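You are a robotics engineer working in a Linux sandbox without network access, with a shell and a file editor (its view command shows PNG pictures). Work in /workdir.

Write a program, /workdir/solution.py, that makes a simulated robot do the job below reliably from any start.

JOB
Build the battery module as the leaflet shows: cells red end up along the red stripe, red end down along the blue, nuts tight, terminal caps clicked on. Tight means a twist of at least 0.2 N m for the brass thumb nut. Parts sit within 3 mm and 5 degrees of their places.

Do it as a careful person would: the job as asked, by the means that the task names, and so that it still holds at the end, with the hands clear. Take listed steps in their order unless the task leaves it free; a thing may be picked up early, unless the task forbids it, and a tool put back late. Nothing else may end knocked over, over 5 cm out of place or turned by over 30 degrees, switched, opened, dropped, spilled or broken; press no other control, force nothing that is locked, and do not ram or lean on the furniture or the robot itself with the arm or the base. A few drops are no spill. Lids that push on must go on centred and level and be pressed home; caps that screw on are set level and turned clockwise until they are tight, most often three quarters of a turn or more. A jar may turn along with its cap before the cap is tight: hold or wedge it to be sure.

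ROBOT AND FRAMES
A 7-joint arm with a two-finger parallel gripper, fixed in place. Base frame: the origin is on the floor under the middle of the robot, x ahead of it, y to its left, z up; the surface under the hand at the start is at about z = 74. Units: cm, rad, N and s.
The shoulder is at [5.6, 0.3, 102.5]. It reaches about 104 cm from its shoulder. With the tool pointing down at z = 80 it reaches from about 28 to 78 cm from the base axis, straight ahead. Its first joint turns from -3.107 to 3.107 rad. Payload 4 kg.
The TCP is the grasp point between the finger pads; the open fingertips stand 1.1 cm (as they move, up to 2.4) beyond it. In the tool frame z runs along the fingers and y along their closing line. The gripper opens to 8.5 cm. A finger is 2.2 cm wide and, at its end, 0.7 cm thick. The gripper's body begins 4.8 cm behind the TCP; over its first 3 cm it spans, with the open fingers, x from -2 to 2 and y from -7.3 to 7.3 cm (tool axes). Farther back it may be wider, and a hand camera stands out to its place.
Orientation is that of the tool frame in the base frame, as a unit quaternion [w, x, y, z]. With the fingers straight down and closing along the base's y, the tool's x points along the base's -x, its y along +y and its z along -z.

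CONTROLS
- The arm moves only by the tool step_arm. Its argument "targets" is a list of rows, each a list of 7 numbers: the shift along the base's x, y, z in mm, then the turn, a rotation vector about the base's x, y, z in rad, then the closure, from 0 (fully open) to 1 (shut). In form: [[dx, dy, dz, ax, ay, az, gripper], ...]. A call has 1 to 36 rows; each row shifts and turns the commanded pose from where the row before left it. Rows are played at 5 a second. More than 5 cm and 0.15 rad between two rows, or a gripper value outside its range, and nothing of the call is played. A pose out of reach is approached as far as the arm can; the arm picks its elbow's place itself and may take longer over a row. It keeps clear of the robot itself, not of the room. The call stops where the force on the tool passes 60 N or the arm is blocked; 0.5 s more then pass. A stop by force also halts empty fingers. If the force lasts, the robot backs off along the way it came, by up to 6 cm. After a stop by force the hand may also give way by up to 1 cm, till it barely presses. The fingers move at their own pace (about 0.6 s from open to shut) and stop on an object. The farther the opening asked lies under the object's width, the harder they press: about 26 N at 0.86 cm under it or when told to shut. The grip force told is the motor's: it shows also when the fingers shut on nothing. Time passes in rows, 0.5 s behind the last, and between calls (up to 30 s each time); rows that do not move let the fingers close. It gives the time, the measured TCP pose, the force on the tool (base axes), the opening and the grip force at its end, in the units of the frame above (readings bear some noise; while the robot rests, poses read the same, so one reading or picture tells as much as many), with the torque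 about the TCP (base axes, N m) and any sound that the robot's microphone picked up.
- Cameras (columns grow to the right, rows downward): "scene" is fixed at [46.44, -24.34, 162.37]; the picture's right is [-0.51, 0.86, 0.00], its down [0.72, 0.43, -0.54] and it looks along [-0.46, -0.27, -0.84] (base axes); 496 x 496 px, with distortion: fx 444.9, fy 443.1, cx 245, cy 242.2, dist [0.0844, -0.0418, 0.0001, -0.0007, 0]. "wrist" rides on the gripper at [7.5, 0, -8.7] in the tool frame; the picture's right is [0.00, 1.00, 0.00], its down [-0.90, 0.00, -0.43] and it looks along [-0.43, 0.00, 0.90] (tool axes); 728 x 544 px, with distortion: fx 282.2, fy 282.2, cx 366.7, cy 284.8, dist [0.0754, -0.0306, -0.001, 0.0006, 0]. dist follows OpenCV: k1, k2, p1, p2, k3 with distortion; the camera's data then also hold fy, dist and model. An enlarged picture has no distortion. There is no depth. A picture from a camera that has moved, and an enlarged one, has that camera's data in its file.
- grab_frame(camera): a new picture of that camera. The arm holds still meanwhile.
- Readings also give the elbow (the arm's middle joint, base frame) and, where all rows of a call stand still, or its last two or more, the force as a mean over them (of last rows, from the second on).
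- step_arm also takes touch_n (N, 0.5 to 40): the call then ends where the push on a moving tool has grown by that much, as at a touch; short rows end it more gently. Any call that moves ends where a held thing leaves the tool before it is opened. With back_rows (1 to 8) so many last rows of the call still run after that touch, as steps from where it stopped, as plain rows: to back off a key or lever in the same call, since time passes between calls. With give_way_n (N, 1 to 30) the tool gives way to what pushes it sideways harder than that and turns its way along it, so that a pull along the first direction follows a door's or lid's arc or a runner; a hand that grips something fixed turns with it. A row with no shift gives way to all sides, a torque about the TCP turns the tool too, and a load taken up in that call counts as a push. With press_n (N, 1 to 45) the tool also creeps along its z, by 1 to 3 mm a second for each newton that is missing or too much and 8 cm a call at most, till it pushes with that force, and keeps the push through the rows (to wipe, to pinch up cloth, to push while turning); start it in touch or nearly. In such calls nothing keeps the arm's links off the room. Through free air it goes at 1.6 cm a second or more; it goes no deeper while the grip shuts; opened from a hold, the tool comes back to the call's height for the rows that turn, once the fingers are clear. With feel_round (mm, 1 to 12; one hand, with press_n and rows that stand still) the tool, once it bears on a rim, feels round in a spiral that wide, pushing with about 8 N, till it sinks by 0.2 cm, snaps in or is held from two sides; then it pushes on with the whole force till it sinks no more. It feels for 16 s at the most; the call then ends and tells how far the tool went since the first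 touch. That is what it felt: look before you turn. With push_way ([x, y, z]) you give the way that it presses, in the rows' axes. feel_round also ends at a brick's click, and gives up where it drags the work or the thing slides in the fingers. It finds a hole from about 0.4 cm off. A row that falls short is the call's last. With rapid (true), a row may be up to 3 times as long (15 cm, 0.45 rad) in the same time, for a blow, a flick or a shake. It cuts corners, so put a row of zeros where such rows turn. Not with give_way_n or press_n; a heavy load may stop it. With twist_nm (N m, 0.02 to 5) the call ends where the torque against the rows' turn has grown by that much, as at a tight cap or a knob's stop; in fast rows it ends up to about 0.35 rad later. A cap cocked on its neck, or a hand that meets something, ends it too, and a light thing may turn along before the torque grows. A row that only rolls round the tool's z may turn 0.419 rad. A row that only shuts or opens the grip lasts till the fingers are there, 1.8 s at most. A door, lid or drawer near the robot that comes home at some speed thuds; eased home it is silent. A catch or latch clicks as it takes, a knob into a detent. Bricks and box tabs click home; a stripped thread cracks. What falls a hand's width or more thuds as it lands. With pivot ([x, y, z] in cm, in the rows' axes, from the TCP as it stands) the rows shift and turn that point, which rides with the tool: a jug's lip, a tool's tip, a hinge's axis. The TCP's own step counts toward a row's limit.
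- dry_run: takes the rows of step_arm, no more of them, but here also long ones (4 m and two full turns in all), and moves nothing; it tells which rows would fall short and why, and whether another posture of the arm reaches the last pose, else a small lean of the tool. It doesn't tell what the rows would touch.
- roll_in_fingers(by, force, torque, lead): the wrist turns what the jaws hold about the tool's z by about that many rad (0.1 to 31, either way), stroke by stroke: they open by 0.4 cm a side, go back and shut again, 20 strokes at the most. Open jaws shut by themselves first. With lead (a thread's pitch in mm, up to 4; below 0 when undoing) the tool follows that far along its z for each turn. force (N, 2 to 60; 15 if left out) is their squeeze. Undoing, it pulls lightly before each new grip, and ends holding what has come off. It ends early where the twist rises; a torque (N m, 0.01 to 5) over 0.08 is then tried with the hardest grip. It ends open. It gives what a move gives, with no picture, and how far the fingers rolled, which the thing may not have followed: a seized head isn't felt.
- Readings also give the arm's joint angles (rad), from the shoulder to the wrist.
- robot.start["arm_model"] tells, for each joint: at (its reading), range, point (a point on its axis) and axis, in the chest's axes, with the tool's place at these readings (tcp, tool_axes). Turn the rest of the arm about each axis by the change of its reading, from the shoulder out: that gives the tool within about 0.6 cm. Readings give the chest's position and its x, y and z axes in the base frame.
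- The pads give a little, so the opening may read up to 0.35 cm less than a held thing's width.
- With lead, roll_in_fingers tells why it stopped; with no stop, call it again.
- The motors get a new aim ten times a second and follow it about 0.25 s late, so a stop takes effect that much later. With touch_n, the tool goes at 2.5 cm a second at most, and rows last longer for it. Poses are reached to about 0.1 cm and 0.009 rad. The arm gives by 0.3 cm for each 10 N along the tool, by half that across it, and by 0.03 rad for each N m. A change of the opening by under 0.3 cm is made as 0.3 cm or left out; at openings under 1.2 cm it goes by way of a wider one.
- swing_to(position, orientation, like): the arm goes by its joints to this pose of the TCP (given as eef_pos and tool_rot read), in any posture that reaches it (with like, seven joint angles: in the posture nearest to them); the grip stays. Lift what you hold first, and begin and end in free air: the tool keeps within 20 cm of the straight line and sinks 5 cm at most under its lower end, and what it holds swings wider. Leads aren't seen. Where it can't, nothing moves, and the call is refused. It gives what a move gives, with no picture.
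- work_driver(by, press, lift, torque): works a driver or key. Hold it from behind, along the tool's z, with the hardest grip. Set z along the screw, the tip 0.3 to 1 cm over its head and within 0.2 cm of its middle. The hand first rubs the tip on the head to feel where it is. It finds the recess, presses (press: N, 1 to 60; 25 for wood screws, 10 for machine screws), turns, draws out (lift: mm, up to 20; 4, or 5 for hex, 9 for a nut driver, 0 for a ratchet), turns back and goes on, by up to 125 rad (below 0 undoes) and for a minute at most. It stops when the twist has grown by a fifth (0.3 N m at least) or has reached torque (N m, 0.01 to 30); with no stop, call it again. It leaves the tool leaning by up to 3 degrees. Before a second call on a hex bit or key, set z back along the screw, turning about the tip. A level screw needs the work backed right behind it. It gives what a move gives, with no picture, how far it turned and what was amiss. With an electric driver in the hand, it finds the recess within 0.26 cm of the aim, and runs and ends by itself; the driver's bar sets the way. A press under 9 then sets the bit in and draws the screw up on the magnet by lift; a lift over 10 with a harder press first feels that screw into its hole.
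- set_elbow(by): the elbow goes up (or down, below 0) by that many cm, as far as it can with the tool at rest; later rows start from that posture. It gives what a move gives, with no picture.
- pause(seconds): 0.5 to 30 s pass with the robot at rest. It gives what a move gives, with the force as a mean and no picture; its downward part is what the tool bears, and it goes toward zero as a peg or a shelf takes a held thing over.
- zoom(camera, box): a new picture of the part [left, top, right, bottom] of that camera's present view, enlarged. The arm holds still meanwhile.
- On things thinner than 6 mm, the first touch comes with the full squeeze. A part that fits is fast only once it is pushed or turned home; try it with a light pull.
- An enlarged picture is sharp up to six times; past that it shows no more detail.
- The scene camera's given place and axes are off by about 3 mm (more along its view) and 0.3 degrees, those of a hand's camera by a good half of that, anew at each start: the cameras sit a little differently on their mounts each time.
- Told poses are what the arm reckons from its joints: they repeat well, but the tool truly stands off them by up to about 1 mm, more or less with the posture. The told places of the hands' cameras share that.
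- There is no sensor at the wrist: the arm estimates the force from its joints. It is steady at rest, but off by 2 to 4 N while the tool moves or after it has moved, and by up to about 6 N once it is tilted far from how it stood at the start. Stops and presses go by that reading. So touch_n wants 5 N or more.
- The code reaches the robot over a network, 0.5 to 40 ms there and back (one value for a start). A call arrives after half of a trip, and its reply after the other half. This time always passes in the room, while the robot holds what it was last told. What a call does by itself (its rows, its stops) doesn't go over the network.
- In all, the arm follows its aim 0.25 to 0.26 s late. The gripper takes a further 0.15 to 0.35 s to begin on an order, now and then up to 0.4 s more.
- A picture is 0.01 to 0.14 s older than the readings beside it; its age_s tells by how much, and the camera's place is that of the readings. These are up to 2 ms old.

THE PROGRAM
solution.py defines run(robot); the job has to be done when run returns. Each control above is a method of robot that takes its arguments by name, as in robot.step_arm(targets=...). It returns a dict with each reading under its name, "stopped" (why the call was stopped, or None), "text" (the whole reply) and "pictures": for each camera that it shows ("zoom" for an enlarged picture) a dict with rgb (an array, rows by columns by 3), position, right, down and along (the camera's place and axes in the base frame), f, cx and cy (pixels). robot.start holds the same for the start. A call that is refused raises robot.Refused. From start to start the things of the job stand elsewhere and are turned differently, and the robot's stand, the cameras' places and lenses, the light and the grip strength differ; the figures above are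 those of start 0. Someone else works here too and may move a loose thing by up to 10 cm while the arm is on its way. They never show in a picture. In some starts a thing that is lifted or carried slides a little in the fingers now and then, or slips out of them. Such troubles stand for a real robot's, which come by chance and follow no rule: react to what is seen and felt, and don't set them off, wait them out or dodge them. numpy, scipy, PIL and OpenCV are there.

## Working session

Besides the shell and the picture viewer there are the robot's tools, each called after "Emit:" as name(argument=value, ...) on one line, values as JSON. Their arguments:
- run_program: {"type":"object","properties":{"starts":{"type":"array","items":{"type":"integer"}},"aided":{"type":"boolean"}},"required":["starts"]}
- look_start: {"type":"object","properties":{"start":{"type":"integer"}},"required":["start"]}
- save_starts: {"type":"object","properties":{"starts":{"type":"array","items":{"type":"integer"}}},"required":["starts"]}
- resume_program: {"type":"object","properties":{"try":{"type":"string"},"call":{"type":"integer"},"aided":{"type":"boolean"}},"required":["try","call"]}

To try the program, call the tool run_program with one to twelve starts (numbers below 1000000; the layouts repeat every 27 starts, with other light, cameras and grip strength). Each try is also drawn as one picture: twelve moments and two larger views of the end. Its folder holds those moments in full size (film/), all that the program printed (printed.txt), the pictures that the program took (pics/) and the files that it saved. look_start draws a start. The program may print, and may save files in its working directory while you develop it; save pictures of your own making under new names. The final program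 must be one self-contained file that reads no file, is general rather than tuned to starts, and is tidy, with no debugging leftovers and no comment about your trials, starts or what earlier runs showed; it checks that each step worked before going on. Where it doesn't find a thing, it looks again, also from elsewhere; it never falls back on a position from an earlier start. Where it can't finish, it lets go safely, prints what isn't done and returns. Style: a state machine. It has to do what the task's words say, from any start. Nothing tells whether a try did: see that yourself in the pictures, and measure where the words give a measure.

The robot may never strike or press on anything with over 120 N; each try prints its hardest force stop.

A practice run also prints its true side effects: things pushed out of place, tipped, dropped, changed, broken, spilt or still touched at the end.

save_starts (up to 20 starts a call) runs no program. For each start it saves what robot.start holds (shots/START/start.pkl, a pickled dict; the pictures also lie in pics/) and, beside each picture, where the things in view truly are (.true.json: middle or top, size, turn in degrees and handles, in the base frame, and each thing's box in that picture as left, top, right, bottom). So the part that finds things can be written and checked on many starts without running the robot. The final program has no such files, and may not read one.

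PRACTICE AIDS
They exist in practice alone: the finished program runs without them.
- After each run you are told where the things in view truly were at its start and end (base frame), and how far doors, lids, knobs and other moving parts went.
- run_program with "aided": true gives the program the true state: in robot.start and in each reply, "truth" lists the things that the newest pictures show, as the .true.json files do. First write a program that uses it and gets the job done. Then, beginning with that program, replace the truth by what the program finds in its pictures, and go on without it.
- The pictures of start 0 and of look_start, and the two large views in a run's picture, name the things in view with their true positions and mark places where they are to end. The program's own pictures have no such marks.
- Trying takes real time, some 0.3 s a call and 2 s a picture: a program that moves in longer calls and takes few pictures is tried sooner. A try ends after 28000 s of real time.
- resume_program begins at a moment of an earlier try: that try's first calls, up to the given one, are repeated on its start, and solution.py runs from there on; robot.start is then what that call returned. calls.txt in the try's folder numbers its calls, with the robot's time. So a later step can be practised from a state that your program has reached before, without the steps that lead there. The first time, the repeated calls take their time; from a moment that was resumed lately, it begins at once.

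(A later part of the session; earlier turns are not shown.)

```bash
cd /workdir; cat src/70_job.py
```

```text
# ---------------------------------------------------------------- the leaflet's steps

@dataclass(frozen=True)
class Step:
    label: str
    name: str
    place: tuple            # of the middle of the part's underside, in the base's frame
    entry: float            # how far above its seat the part first meets the module
    yaw: float = 0.0
    red_up: bool = True
    copper: bool = False

    def seats(self, thing):
        """The poses, in the base's frame, in which the part is rightly seated."""
        span = thing.kind.span
        yaws = YAWS if not span else [self.yaw] if self.name == 'bar' else [0, np.pi]
        return [at(*self.place, yaw) @ (UPRIGHT if self.red_up else RED_END_DOWN) for yaw in yaws]

    def preference(self, tool):
        """Extra cost of a tool pose in the base's frame."""
        if self.name == 'nut':
            return np.inf if tool[2, 2] > -0.9995 else 0.5 * (1 - tool[0, 0] * np.sign(self.place[0]))
        if self.name in ('frame', 'bar'):
            return 0.6 * abs(tool[0, 0])
        return 0.0


def leaflet_steps(base):
    """The steps in the leaflet's order; each row of cells is filled toward the camera's side."""
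    outward = np.sign(base[:2, 0] @ (base[:2, 3] - SHOULDER[:2])) or 1
    row = [x * outward for x in (-3.9, -1.3, 1.3, 3.9)]
    return ([Step('cooling plate', 'cooler', (0, 0, 3.6), 0.9)]
            + [Step(f'cell {n + 1} on the blue side', 'cell', (x, 1.8, 1.3), 2.3, red_up=False) for n, x in enumerate(row)]
            + [Step(f'cell {n + 1} on the red side', 'cell', (x, -1.8, 1.3), 2.3) for n, x in enumerate(row)]
            + [Step('upper frame', 'frame', (0, 0, 7.0), 3.0),
               Step('copper bus bar', 'bar', (0, 1.8, 7.9), 0.3, yaw=np.pi, copper=True),
               Step('nickel bus bar', 'bar', (0, -1.8, 7.9), 0.3),
               Step('clamp plate', 'clamp', (0, 0, 8.2), 2.3),
               Step('first nut', 'nut', (POST_X, 0, 9.0), 1.0),
               Step('second nut', 'nut', (-POST_X, 0, 9.0), 1.0),
               Step('red cap', 'red cap', (2.6, -1.8, 9.5), 1.0),
               Step('black cap', 'black cap', (-2.6, 1.8, 9.5), 1.0)])


# ---------------------------------------------------------------- the state machine

COPPER_WARMTH = 0.35
NUT_TWIST = 0.32
MOST_SETBACKS = 10          # for each step


class Job:
    """Each state is a method that returns the next state."""

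    def __init__(self, robot):
        self.robot = robot
        self.arm = Arm(robot)
        self.eye = Eye(robot, self.arm)
        self.world = World()
        self.planner = Planner(self.world)
        scene = View(robot.start['pictures']['scene'])
        self.bearing = bearing_of(scene.on_plane(scene.centre[None], NOMINAL_TABLE)[0])
        self.reset()

    def reset(self):
        self.steps = None
        self.plan = None
        self.in_hand = None
        self.setbacks = 0

    def run(self):
        state = self.survey
        while state:
            try:
                state = state()
            except (Setback, self.robot.Refused) as setback:
                print(f'Setback in {state.__name__}: {setback}')
                self.setbacks += 1
                state = self.recover if self.setbacks <= MOST_SETBACKS else self.give_up if state != self.give_up else None

    @property
    def step(self):
        return self.steps[0]

    @property
    def base(self):
        if not self.world.one('base'):
            raise Setback('the base is not where it was')
        return self.world.one('base')

    # ---- moving and looking

    def carry_along(self):
        if self.world.held:
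            self.world.held.pose = self.arm.pose @ self.in_hand

    def travel(self, goal):
        held = self.world.held
        load = carry(self.in_hand, held.kind.shape.solids.skin(0.6)) if held else np.zeros((0, 3))
        opening = self.arm.opening if held else max(self.arm.opening, FULL_OPENING * (1 - self.arm.closure))
        self.arm.follow(self.planner.way(self.arm.pose, goal, opening, load))
        self.carry_along()

    def look(self):
        view = self.eye.wide()
        self.world.update(view)
        return view

    def viewpoints(self):
        """Poses from which the table is seen, the likeliest first."""
        for reach, tilt, height, turns in ((44, 0.45, 34, (-0.33, 0.33)), (32, 0.2, 30, (0.3, -0.3)),
                                           (58, 0.4, 28, (-0.4, 0, 0.4)), (44, 0.4, 34, (1.0, -1.0, -1.7, 1.7))):
            for bearing in np.clip(self.bearing + np.array(turns), -3.0, 3.0):
                yield pose(polar(reach, bearing, self.world.table + height), pointing_down(bearing, tilt))

    def search(self, found, most=None):
        """Looks from one place after another until found() holds."""
        for viewpoint in itertools.islice(self.viewpoints(), most):
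            if found():
                break
            if not self.world.held:
                self.arm.ask_opening(FULL_OPENING)
            self.travel(viewpoint)
            self.look()
        return found()

    def rise(self, height=SAFE_HEIGHT):
        """Goes straight up until the fingertips are at this height above the table."""
        tips = carry(self.arm.pose, UP * tip_depth(self.arm.opening))[2] - 1.1 * abs(self.arm.pose[2, 0])
        if tips < self.world.table + height:
            top = shifted(self.arm.pose, UP * (self.world.table + height - tips))
            self.arm.follow([within_reach(T) for T in line(self.arm.pose, top)])
        self.carry_along()

    # ---- getting ready

    def survey(self):
        self.arm.grip(FULL_OPENING)
        self.arm.swing(next(self.viewpoints()))
        self.search(lambda: not any(self.world.missing(name) for name in KINDS), most=4)
        if not self.search(lambda: self.world.one('base')):
            raise Setback('the base was not found')
        self.bearing = bearing_of(self.base.middle)
        return self.calibrate if self.planner.site_ok(self.base.pose) else self.move_base

    def move_base(self):
        """Draws the base to where the hand can stand upright over all of it."""
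        for _ in range(2):
            site = self.planner.new_site(self.base)
            if site is None:
                raise Setback('there is no free place for the base')
            grip, goal, height = site
            if self.look_at(grip):
                break
        base = self.base
        site = self.planner.new_site(base)
        if site is None:
            raise Setback('there is no free place for the base')
        grip, goal, height = site
        self.close_on(base, grip)
        way = [shifted(T, UP * height) @ inverse(grip.in_hand) for T in [base.pose] + line(base.pose, goal, 0.8)]
        try:
            self.arm.play(way)
            if height:
                self.arm.feel(shifted(self.arm.pose, -UP * (height + 0.1)), 10)
            base.pose = at(*(self.arm.pose @ grip.in_hand)[:2, 3], self.world.table, yaw_of(self.arm.pose @ grip.in_hand))
        finally:
            self.arm.grip(grip.opening)
        self.rise()
        self.look()
        if not self.planner.site_ok(self.base.pose):
            raise Setback('the base is still out of reach')
        return self.calibrate if self.steps is None else self.choose

    def calibrate(self):
        """Finds how the camera truly sits, from three views of the base."""
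        base, views = self.base, []
        for turned in (-1.3, 0.0, 1.3):
            yaw = bearing_of(base.middle) + turned
            self.travel(within_reach(pose(base.pose[:3, 3] + UP * 15.5, pointing_down(yaw))))
            if not self.world.confirm(self.eye.wide(), base):
                raise Setback('the base is not where it was')
            views.append(self.eye.close_up(np.vstack(base.solids.hulls())))
        for _ in range(2):
            fits = [fit_edges(view, base.kind.shape, base.pose, np.array([0.25, 0.25, 0.15, 0.004, 0.004, 0.02]),
                              self.world.solids(but=[base])) for view in views]
            if min(fit.support for fit in fits) < 0.5:
                raise Setback('the base was not seen well')
            correction, T = calibrate(views, fits, self.world.table)
            base.pose = at(*T[:3, 3], yaw_of(T))
        self.eye.correction, self.world.table = correction, base.pose[2, 3]
        for thing in self.world.things:
            thing.sharpness = 0.0
        self.steps = leaflet_steps(base.pose)
        return self.choose

    # ---- choosing a part and a grip

    def suitable(self):
        """The loose parts that could serve the present step."""
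        things = self.world.all(self.step.name)
        return [thing for thing in things if thing.warmth > COPPER_WARMTH] if self.step.copper else things

    def plan_for(self, thing):
        """What to do next with this part: mount it, turn it or bring it nearer."""
        planner, step = self.planner, self.step
        end = 1 if step.red_up else -1

        def mount():
            return planner.mount(thing, step, upright_grips(thing))

        def can_stand_up():
            return any(planner.usable(thing, slanting_grips(thing, end)))

        def can_be_taken():
            return any(planner.usable(thing, upright_grips(thing, tilts=(0,))))

        upright = end * thing.pose[2, 2]
        if upright > 0.7:
            return mount() or planner.relocate(thing, upright_grips(thing), 0, mount)
        if upright < -0.7:
            return (planner.relocate(thing, slanting_grips(thing, -end), 1, can_stand_up)
                    or planner.relocate(thing, upright_grips(thing), 0, can_be_taken))
        return (planner.relocate(thing, slanting_grips(thing, end), -1, can_be_taken)
                or planner.relocate(thing, lying_grips(thing), 0, can_stand_up))

    def best_plan(self):
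        """Of the parts that need least turning, the plan for the one that is easiest to take."""
        end = 1 if self.step.red_up else -1
        for turned in (1, 0, -1):
            things = [thing for thing in self.suitable() if round(end * thing.pose[2, 2]) == turned]
            things.sort(key=lambda thing: -self.world.solids(but=[thing]).gap(thing.middle + UP, 8.0))
            plans = list(itertools.islice(filter(None, map(self.plan_for, things)), 3 if turned == 1 else 1))
            if plans:
                return min(plans, key=lambda plan: plan.cost)
        return None

    def choose(self):
        if not self.steps:
            return self.finish
        if not self.search(lambda: self.world.one('base') and self.suitable()):
            raise Setback(f'the part for the {self.step.label} was not found')
        self.plan = self.best_plan()
        if self.plan:
            return self.take
        if self.step.name == 'clamp':
            return self.rake
        raise Setback(f'no grip was found for the {self.step.label}')

    # ---- taking a part

    def look_at(self, grip):
        """Takes a picture from above a grip. Tells whether the hand was there already."""
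        tips = carry(grip.tool, UP * tip_depth(grip.width))[2] - self.world.table
        above = within_reach(shifted(grip.tool, UP * max(5.0, 8.5 - tips)))
        while self.planner.hand_room(above, FULL_OPENING, self.world.solids()) < 0.7 and above[2, 3] < self.world.table + 25:
            above = within_reach(shifted(above, UP))
        if distance(above[:3, 3], self.arm.pose[:3, 3]) < 2.5 and np.trace(above[:3, :3].T @ self.arm.pose[:3, :3]) > 2.85:
            return True
        self.arm.ask_opening(FULL_OPENING)
        self.travel(above)
        self.look()
        return False

    def close_on(self, thing, grip):
        """Lowers the open fingers round a part, makes sure that it is there and grips it."""
        arm = self.arm
        arm.ask_opening(grip.opening)
        arm.follow(line(arm.pose, within_reach(shifted(grip.tool, UP * (arm.pose[2, 3] - grip.tool[2, 3])))) + [])
        arm.follow(line(arm.pose, shifted(grip.tool, UP * min(grip.lift + 1.0, arm.pose[2, 3] - grip.tool[2, 3]))))
        if arm.feel(grip.tool, 9) and arm.pose[2, 3] > grip.tool[2, 3] + 0.25:
            raise Setback('the fingers met something on the way down')
        before = thing.pose
        view = self.eye.wide()
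        fit = self.world.measure(view, thing, 0.25, self.world.solids(but=[thing]), either_way=False)
        if fit.support < 0.4:
            raise Setback('the part is not between the fingers')
        thing.pose = fit.pose
        shift = carry(thing.pose, grip.centre) - carry(before, grip.centre)
        arm.settle(shifted(grip.tool, shift * (1, 1, 0)), 0.07)
        arm.grip(grip.width - 1.0)
        if not grip.width - 0.45 < arm.opening < grip.width + 0.2:
            arm.grip(grip.opening)
            raise Setback(f'the fingers closed to {arm.opening} cm, not on the part')

    def take(self):
        if self.plan.thing not in self.world.things or not self.look_at(self.plan.grip):
            things = self.suitable()
            thing = min(things, key=lambda thing: distance(thing.middle, self.plan.thing.middle), default=None)
            if thing is None or distance(thing.middle, self.plan.thing.middle) > 3:
                raise Setback('the part is not where it was')
            self.plan = self.plan_for(thing)
            if self.plan is None:
                raise Setback('the part cannot be taken as it lies')
            return self.take
        thing, grip = self.plan.thing, self.plan.grip
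        self.close_on(thing, grip)
        self.in_hand = shifted(grip.in_hand, carry(inverse(self.arm.pose) @ thing.pose, grip.centre) * (1, 0, 1)
                               - carry(grip.in_hand, grip.centre) * (1, 0, 1))
        self.world.things.remove(thing)
        self.world.held = thing
        self.arm.follow(line(self.arm.pose, shifted(self.arm.pose, UP * grip.lift), 1.5))
        return self.bring if self.plan.mounts else self.set_down

    def measure_held(self, view, slack):
        """Measures how the part sits in the fingers."""
        held, tool = self.world.held, self.arm.pose
        self.carry_along()
        spin = 0.15 * slack if HOLDS[held.name].is_round and held.kind.span else 0.004
        sigma = np.array([slack, 0.05, slack, 0.01, 0.25 * slack, spin])
        fit = fit_edges(view, held.kind.shape, held.pose, sigma, pivot=carry(held.pose, self.plan.grip.centre), axes=tool[:3, :3])
        if fit.support < 0.4:
            raise Setback('the part was not seen in the fingers')
        held.pose, self.in_hand = fit.pose, inverse(tool) @ fit.pose

    def let_go(self, play):
        self.arm.grip(self.plan.grip.width + play)
        held, self.world.held = self.world.held, None
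        return held

    def set_down(self):
        """Puts the held part down on the table."""
        goal, arm = self.plan.goal, self.arm
        self.travel(within_reach(shifted(goal, UP * 3.0) @ inverse(self.in_hand)))
        view = self.eye.wide()
        self.measure_held(view, 0.3)
        self.world.update(view)
        if self.world.solids(but=[self.world.held]).gap(carry(goal, self.world.held.kind.shape.solids.skin(0.8))).min() < 0.5:
            raise Setback('the free place is taken')
        arm.follow(line(arm.pose, shifted(goal, UP * 0.7) @ inverse(self.in_hand)))
        arm.feel(shifted(goal, -UP * 0.1) @ inverse(self.in_hand), 6, pace=0.2)
        thing = self.let_go(1.0)
        thing.pose, thing.sharpness = goal, 0.0
        self.world.things.append(thing)
        self.rise(8.5)
        self.arm.grip(FULL_OPENING)
        self.look()
        return self.choose

    def rake(self):
        raise Setback('the clamp plate is out of reach')

    # ---- mounting it

    def seat_pose(self, rise=0.0, aside=0.0):
        return self.base.pose @ at(y=aside, z=rise) @ self.plan.goal

    def bring(self):
        """Carries the part over the module and looks at both."""
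        self.travel(within_reach(self.seat_pose(SAFE_HEIGHT - 0.7 - self.step.place[2]) @ inverse(self.in_hand)))
        view = self.eye.wide()
        self.measure_held(view, 0.35)
        self.world.update(view)
        return self.align

    def align(self):
        """Brings the part to just above its seat, by pictures that show both."""
        step, arm, base = self.step, self.arm, self.base
        rise = step.entry + 0.55
        aside = 0.2 * np.sign(step.place[1]) if step.name == 'cell' else 0.0
        high = max(rise, arm.pose[2, 3] - (self.seat_pose() @ inverse(self.in_hand))[2, 3])
        arm.follow(line(arm.pose, within_reach(self.seat_pose(high, aside) @ inverse(self.in_hand))))
        if arm.feel(self.seat_pose(rise, aside) @ inverse(self.in_hand), 9):
            raise Setback('the part met something above its seat')
        for _ in range(4):
            self.carry_along()
            held = self.world.held
            target = carry(base.pose, circle(*step.place[:2], step.place[2] + step.entry, 3.0, 8))
            view = self.eye.close_up(np.vstack(held.solids.hulls(0.6) + [target]))
            self.measure_held(view, 0.12)
            fit = fit_edges(view, self.world.shape_of(base), base.pose, np.array([0.08, 0.08, 0.04, 0.001, 0.001, 0.005]),
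                            self.world.solids(but=[base]))
            if fit.support > 0.4:
                base.pose = fit.pose
            corners = np.vstack(held.kind.shape.solids.hulls())
            miss = carry(self.seat_pose(rise), corners) - carry(held.pose, corners)
            arm.settle(self.seat_pose(rise) @ inverse(self.in_hand))
            if np.linalg.norm(miss[:, :2], axis=1).max() < 0.12 + abs(aside):
                return self.screw if step.name == 'nut' else self.insert
        raise Setback('the part could not be lined up')

    def height_left(self):
        self.carry_along()
        return self.world.held.pose[2, 3] - self.seat_pose()[2, 3]

    def insert(self):
        """Lowers the part into its seat."""
        force = 25 if 'cap' in self.step.name else 10
        self.arm.feel(shifted(self.arm.pose, -UP * (self.height_left() + 0.02 * force)), force, pace=0.2)
        if self.height_left() > 0.2:
            self.arm.follow(line(self.arm.pose, shifted(self.arm.pose, UP * (self.step.entry + 0.55 - self.height_left()))))
            self.setbacks += 1
            if self.setbacks > MOST_SETBACKS:
                raise Setback('the part does not go in')
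            return self.align
        return self.release

    def screw(self):
        """Sets the nut on its post and turns it until it is tight."""
        arm = self.arm
        arm.feel(shifted(arm.pose, -UP * (self.height_left() - 0.6)), 6, pace=0.1)
        for _ in range(4):
            arm.reading = self.robot.roll_in_fingers(by=31, force=15, torque=NUT_TWIST, lead=1.0)
            if arm.reading['stopped']:
                break
        return self.release

    def release(self):
        thing = self.let_go(0.55)
        thing.pose = self.plan.goal
        self.world.mounted.append(thing)
        self.rise(SAFE_HEIGHT + 1.5)
        self.arm.grip(FULL_OPENING)
        return self.verify

    def verify(self):
        """Checks in a picture that the part sits in its place."""
        view = self.look()
        part = self.world.mounted.pop()
        seat = self.base.pose @ part.pose
        fit = fit_edges(view, part.kind.shape, seat, np.array([0.1, 0.1, 0.2, 0.01, 0.01, 0.01]), self.world.solids())
        if fit.support < 0.4 or distance(fit.pose[:3, 3], seat[:3, 3]) > 0.4:
            raise Setback(f'the {self.step.label} is not in its place')
        self.world.mounted.append(part)
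        self.steps.pop(0)
        self.setbacks = 0
        return self.choose

    # ---- troubles and the end

    def recover(self):
        """Gets the hand clear and looks at the table anew."""
        if self.world.held and self.arm.opening < self.plan.grip.width - 0.5:
            self.world.held = None
        if self.world.held:
            raise Setback('still holding')
        self.rise()
        self.arm.grip(FULL_OPENING)
        self.look()
        return self.survey if self.steps is None else self.choose

    def give_up(self):
        print('Not done: ' + (', '.join(step.label for step in self.steps) if self.steps else 'the whole module'))

    def finish(self):
        self.rise(20)
        print('The module is built.')


def run(robot):
    Job(robot).run()
```

```bash
cd /workdir; cat src/10_core.py src/50_arm.py
```

```text
"""Builds the battery module of the leaflet with one arm and its cameras.

Lengths are in cm, angles in rad, forces in N. A pose is a 4x4 matrix.

Parts are found by their colours and measured by fitting their edges. Each one is
taken with a grip that suits both its present and its final place, measured again
in the fingers, lowered by touch and checked in a picture.
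"""
import functools
import itertools
from dataclasses import dataclass

import cv2
import numpy as np
from scipy.optimize import least_squares
from scipy.spatial.transform import Rotation

UP = np.array([0.0, 0.0, 1.0])
NOMINAL_TABLE = 74.0


# ---------------------------------------------------------------- poses and solids

def turn(vector):
    return Rotation.from_rotvec(vector).as_matrix()


def turn_vector(matrix):
    return Rotation.from_matrix(matrix).as_rotvec()


def pose(place=(0, 0, 0), axes=None):
    result = np.eye(4)
    result[:3, 3] = place
    if axes is not None:
        result[:3, :3] = axes
    return result


def at(x=0.0, y=0.0, z=0.0, yaw=0.0):
    return pose((x, y, z), turn(UP * yaw))


def about_x(angle):
    return pose(axes=turn([angle, 0, 0]))


def about_y(angle):
    return pose(axes=turn([0, angle, 0]))


def inverse(T):
    return pose(-T[:3, :3].T @ T[:3, 3], T[:3, :3].T)


def carry(T, points):
    return np.asarray(points) @ T[:3, :3].T + T[:3, 3]


def shifted(T, shift):
    return pose(T[:3, 3] + shift, T[:3, :3])


def yaw_of(T):
    return np.arctan2(T[1, 0], T[0, 0])


def wrap(angle):
    return (angle + np.pi) % (2 * np.pi) - np.pi


def unit(vectors):
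    vectors = np.asarray(vectors, float)
    return vectors / np.maximum(np.linalg.norm(vectors, axis=-1, keepdims=True), 1e-9)


def distance(a, b):
    return float(np.linalg.norm(np.subtract(a, b)))


def angle_between(a, b):
    return float(np.arccos(np.clip(unit(a) @ unit(b), -1, 1)))


def shortest_turn(a, b):
    """Rotation vector that takes direction a to direction b."""
    return unit(np.cross(a, b)) * angle_between(a, b)


def ramp(values, zero, one):
    return np.clip((values - zero) / (one - zero), 0, 1)


class Solids:
    """A set of boxes and cylinders (round about their own z)."""

    def __init__(self, poses=(), halves=(), rounds=()):
        self.poses = np.reshape(poses, (-1, 4, 4)).astype(float)
        self.halves = np.reshape(halves, (-1, 3)).astype(float)
        self.rounds = np.array(rounds, bool)

    def __add__(self, other):
        return Solids(np.concatenate([self.poses, other.poses]),
                      np.concatenate([self.halves, other.halves]),
                      np.concatenate([self.rounds, other.rounds]))

    def __iter__(self):
        return zip(self.poses, self.halves, self.rounds)

    @staticmethod
    def box(low, high, is_round=False):
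        return Solids(pose(np.add(low, high) / 2), np.abs(np.subtract(high, low)) / 2, [is_round])

    def moved(self, T):
        return Solids(T @ self.poses, self.halves, self.rounds)

    def hulls(self, grow=0.0):
        """Corner points of each solid."""
        angles = np.arange(12) * np.pi / 6
        disc = [(np.cos(a), np.sin(a), z) for a in angles for z in (-1, 1)]
        cube = list(itertools.product((-1, 1), repeat=3))
        return [carry(T, np.array(disc if is_round else cube) * (half + grow)) for T, half, is_round in self]

    def skin(self, pitch):
        """Points spread over the surfaces."""
        points = []
        for T, half, is_round in self:
            axes = [np.linspace(-1, 1, int(np.ceil(2 * h / pitch)) + 1) for h in half]
            grid = np.stack(np.meshgrid(*axes), -1).reshape(-1, 3)
            grid = grid[np.abs(grid).max(1) > 0.999]
            if is_round:
                grid[:, :2] /= np.maximum(1, np.linalg.norm(grid[:, :2], axis=1, keepdims=True))
            points.append(carry(T, grid * half))
        return np.concatenate(points)

    def gap(self, points, limit=5.0):
        """Distance of each point from the nearest solid (negative inside), up to limit."""
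        flat = np.reshape(points, (-1, 3))
        low, high = flat.min(0) - limit, flat.max(0) + limit
        gaps = np.full(len(flat), limit)
        for T, half, is_round in self:
            extent = np.abs(T[:3, :3]) @ half
            if np.any(T[:3, 3] + extent < low) or np.any(T[:3, 3] - extent > high):
                continue
            local = np.abs((flat - T[:3, 3]) @ T[:3, :3])
            if is_round:
                out = np.c_[np.hypot(local[:, 0], local[:, 1]) - half[0], local[:, 2] - half[2]]
            else:
                out = local - half
            gaps = np.minimum(gaps, np.linalg.norm(np.maximum(out, 0), axis=1) + np.minimum(out.max(1), 0))
        return gaps.reshape(np.shape(points)[:-1])

    def crossed(self, starts, ends, grow=-0.03):
        """Which of the segments pass through a solid."""
        starts, ends = np.broadcast_arrays(starts, ends)
        hit = np.zeros(len(starts), bool)
        for T, half, is_round in self:
            half = np.maximum(half + grow, 0.01)
            origin = (starts - T[:3, 3]) @ T[:3, :3]
            way = (ends - starts) @ T[:3, :3]
            way[np.abs(way) < 1e-9] = 1e-9
            near, far = (-half * np.sign(way) - origin) / way, (half * np.sign(way) - origin) / way
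            enter, leave = np.maximum(near.max(1), 0), np.minimum(far.min(1), 1)
            if is_round:
                speed = (way[:, :2] ** 2).sum(1)
                closest = -(origin[:, :2] * way[:, :2]).sum(1) / speed
                along = np.clip(closest, enter, np.maximum(enter, leave))
                inside = ((origin[:, :2] + along[:, None] * way[:, :2]) ** 2).sum(1) < half[0] ** 2
                hit |= (enter < leave) & inside
            else:
                hit |= enter < leave
        return hit


# ---------------------------------------------------------------- the hand's body

FULL_OPENING = 8.52


def tip_depth(opening):
    """How far the fingertips stand beyond the TCP."""
    return 2.45 - 0.0237 * (opening - 1) ** 2


def finger_solids(opening):
    tip, inner = tip_depth(opening), opening / 2
    solids = Solids()
    for side in (1, -1):
        solids += Solids.box((-1.1, side * inner, tip - 0.7), (1.1, side * (inner + 0.7), tip))
        solids += Solids.box((-1.1, side * inner, tip - 4.2), (1.1, side * (inner + 1.35), tip - 0.7))
    return solids


def knuckle_solids(opening):
    tip, inner = tip_depth(opening), opening / 2
    solids = Solids.box((-2.0, -min(inner + 5.6, 7.3), -8.0), (2.0, min(inner + 5.6, 7.3), -4.8))
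    for side in (1, -1):
        solids += Solids.box((-1.9, side * max(inner - 1.0, 0), -4.8),
                             (1.9, side * min(inner + 3.6, 7.3), tip - 4.0))
    return solids


def palm_solids():
    return Solids.box((-3.8, -4.3, -14.0), (3.8, 4.3, -7.8))


def wrist_solids():
    return (Solids.box((3.8, -2.6, -12.5), (10.3, 2.6, -8.0))
            + Solids.box((3.5, -4.7, -18.0), (8.6, 4.7, -13.5))
            + Solids.box((-6.1, -2.6, -12.5), (-3.5, 2.6, -8.0))
            + Solids.box((-4.7, -4.7, -35.0), (4.7, 4.7, -14.0), True))


# ---------------------------------------------------------------- the arm

UPPER_ARM, FOREARM, HAND_LENGTH = 42.07, 31.44, 30.95
STRETCH = 72.0              # farthest distance of the wrist from the shoulder that is used
SAFE_HEIGHT = 11.5          # above all the parts


class Setback(Exception):
    """A step has not gone as planned."""


def pointing_down(yaw, tilt=0.0, roll=0.0):
    """Tool axes with the camera's side toward yaw; tilt lifts that side, roll lifts one finger."""
    return (at(yaw=yaw) @ about_x(np.pi) @ about_y(tilt) @ about_x(roll))[:3, :3]


def polar(reach, bearing, z):
    return np.array([SHOULDER[0] + reach * np.cos(bearing), SHOULDER[1] + reach * np.sin(bearing), z])


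def wrist_of(T):
    return T[:3, 3] - HAND_LENGTH * T[:3, 2]


def strain(T, stretch=STRETCH):
    """How awkward a tool pose is for the arm with its elbow up; infinite where it can't be taken."""
    span = wrist_of(T) - SHOULDER
    length = np.linalg.norm(span)
    if not 24 < length <= stretch or np.hypot(span[0], span[1]) < 20:
        return np.inf
    left = unit(np.cross(UP, span))
    droop = np.arccos((length ** 2 + FOREARM ** 2 - UPPER_ARM ** 2) / (2 * length * FOREARM))
    forearm = turn(left * droop) @ span / length
    hinge = unit(np.cross(forearm, T[:3, 2]))
    bend = angle_between(forearm, T[:3, 2])
    twist = angle_between(-hinge, T[:3, 1])
    if not 0.2 < bend < 1.99 or hinge @ left < -0.3 or twist > 2.75:
        return np.inf
    return 0.05 * twist ** 2 + 0.15 * max(0.0, length - 70) ** 2


def within_reach(T):
    """The pose, drawn toward the robot as far as needed."""
    span = wrist_of(T) - SHOULDER
    flat = np.hypot(span[0], span[1])
    excess = max(0.0, flat - np.sqrt(max((STRETCH - 0.02) ** 2 - span[2] ** 2, 400)))
    return shifted(T, -excess * span * (1, 1, 0) / flat)


def arm_coordinates(T):
    """Reach, bearing, height, lean (2) and yaw; the last three are relative to the bearing."""
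    bearing = bearing_of(T[:3, 3])
    axes = turn(-bearing * UP) @ T[:3, :3]
    lean = shortest_turn(-UP, axes[:, 2])
    return np.array([reach_of(T[:3, 3]), bearing, T[2, 3], lean[0], lean[1], yaw_of(turn(-lean) @ axes)])


def arm_pose(coordinates):
    reach, bearing, z, lean_x, lean_y, yaw = coordinates
    return pose(polar(reach, bearing, z), turn(bearing * UP) @ turn([lean_x, lean_y, 0]) @ pointing_down(yaw))


def sweep(start, end, pace=4.0):
    """Poses from start (left out) to end on an arc round the robot, easing in and out."""
    a, b = arm_coordinates(start), arm_coordinates(end)
    change = b - a
    length = np.linalg.norm(change[:3] * (1, max(a[0], b[0]), 1))
    angle = abs(change[1] + change[5]) + np.hypot(change[3], change[4]) + abs(change[1]) * np.hypot(a[3], a[4])
    count = int(np.ceil(1.3 * max(length / pace, angle / 0.135, 0.1)))
    share = np.arange(1, count + 1) / count
    share -= 0.3 * np.sin(2 * np.pi * share) / (2 * np.pi)
    return [within_reach(arm_pose(a + s * change)) for s in share[:-1]] + [end]


def line(start, end, pace=3.0):
    """Poses from start (left out) to end on a straight line."""
    shift, spin = end[:3, 3] - start[:3, 3], turn_vector(end[:3, :3] @ start[:3, :3].T)
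    count = int(np.ceil(max(np.linalg.norm(shift) / pace, np.linalg.norm(spin) / 0.13, 0.1)))
    return [pose(start[:3, 3] + s * shift, turn(s * spin) @ start[:3, :3]) for s in np.arange(1, count + 1) / count]


class Arm:
    def __init__(self, robot):
        self.robot = robot
        self.reading = robot.start
        self.closure = float(np.clip(1 - self.opening / FULL_OPENING, 0, 1))

    @property
    def pose(self):
        w, x, y, z = self.reading['tool_rot']
        return pose(self.reading['eef_pos'], Rotation.from_quat([x, y, z, w]).as_matrix())

    @property
    def opening(self):
        return float(self.reading['grip_width'])

    @property
    def text(self):
        return self.reading['text'].lower()

    def solids(self):
        """The parts of the hand that the wrist camera sees."""
        return (finger_solids(self.opening) + knuckle_solids(self.opening) + palm_solids()).moved(self.pose)

    def ask_opening(self, opening):
        """Sets the opening for the moves that follow."""
        self.closure = float(np.clip(1 - opening / FULL_OPENING, 0, 1))

    def play(self, poses, **options):
        """Moves through the poses. Returns why the arm stopped early, or None."""
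        rows, last = [], self.pose
        for goal in poses:
            for T in line(last, goal, 4.8):
                shift, spin = T[:3, 3] - last[:3, 3], turn_vector(T[:3, :3] @ last[:3, :3].T)
                rows.append([*map(float, 10 * shift), *map(float, spin), self.closure])
                last = T
        for first in range(0, len(rows), 36):
            self.reading = self.robot.step_arm(targets=rows[first:first + 36], **options)
            if self.reading['stopped']:
                return self.reading['stopped']
        return None

    def follow(self, poses):
        """Moves through free air."""
        stop = self.play(poses)
        if stop:
            raise Setback(stop)
        self.settle(poses[-1], 0.25)

    def settle(self, goal, tolerance=0.035, tries=4):
        """Takes out what the arm stands off the goal."""
        for _ in range(tries):
            lean = np.linalg.norm(turn_vector(goal[:3, :3] @ self.pose[:3, :3].T))
            if distance(self.pose[:3, 3], goal[:3, 3]) < tolerance and lean < 0.004 + 0.05 * tolerance:
                return
            stop = self.play(line(self.pose, goal))
            if stop:
                raise Setback(stop)

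    def feel(self, goal, force, pace=0.5, **options):
        """Moves in a line until the goal or a touch. Tells whether it touched."""
        stop = self.play(line(self.pose, goal, pace), touch_n=force, **options)
        if stop and 'force' not in stop:
            raise Setback(stop)
        return bool(stop)

    def grip(self, opening):
        self.ask_opening(opening)
        self.play([self.pose] * 2)

    def swing(self, goal):
        """Goes to a pose by the joints, into the posture with the elbow up."""
        x, y, z, w = Rotation.from_matrix(goal[:3, :3]).as_quat()
        self.reading = self.robot.swing_to(position=goal[:3, 3].tolist(), orientation=[float(w), float(x), float(y), float(z)],
                                           like=[bearing_of(goal[:3, 3]), 0.1, 0, 1.4, 0, 1.9, 0])


class Eye:
    """The camera on the wrist."""

    def __init__(self, robot, arm):
        self.robot, self.arm = robot, arm
        self.lens = robot.start['pictures']['wrist']
        self.mount = inverse(arm.pose) @ View(self.lens).told
        self.correction = np.eye(4)

    def wide(self):
        picture = self.robot.grab_frame(camera='wrist')['pictures']['wrist']
        return View(picture, self.correction, self.arm.solids())

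    def close_up(self, points):
        """An enlarged picture of the points' surroundings."""
        lens, size = self.lens, np.array(self.lens['rgb'].shape[1::-1], float)
        local = carry(inverse(self.arm.pose @ self.mount @ self.correction), points)
        flat = local[:, :2] / np.maximum(local[:, 2:], 1.0)
        stretch = 1 + lens['dist'][0] * np.minimum((flat ** 2).sum(1, keepdims=True), 1.0)
        pixels = np.clip(lens['f'] * flat * stretch + (lens['cx'], lens['cy']), 0, size)
        low, high = pixels.min(0), pixels.max(0)
        half = size / 2 * np.clip(((high - low) / size).max() + 0.03, 0.2, 0.9)
        middle = np.clip((low + high) / 2, half, size - half)
        box = [int(round(value)) for value in (*(middle - half), *(middle + half))]
        picture = self.robot.zoom(camera='wrist', box=box)['pictures']['zoom']
        return View(picture, self.correction, self.arm.solids())
```

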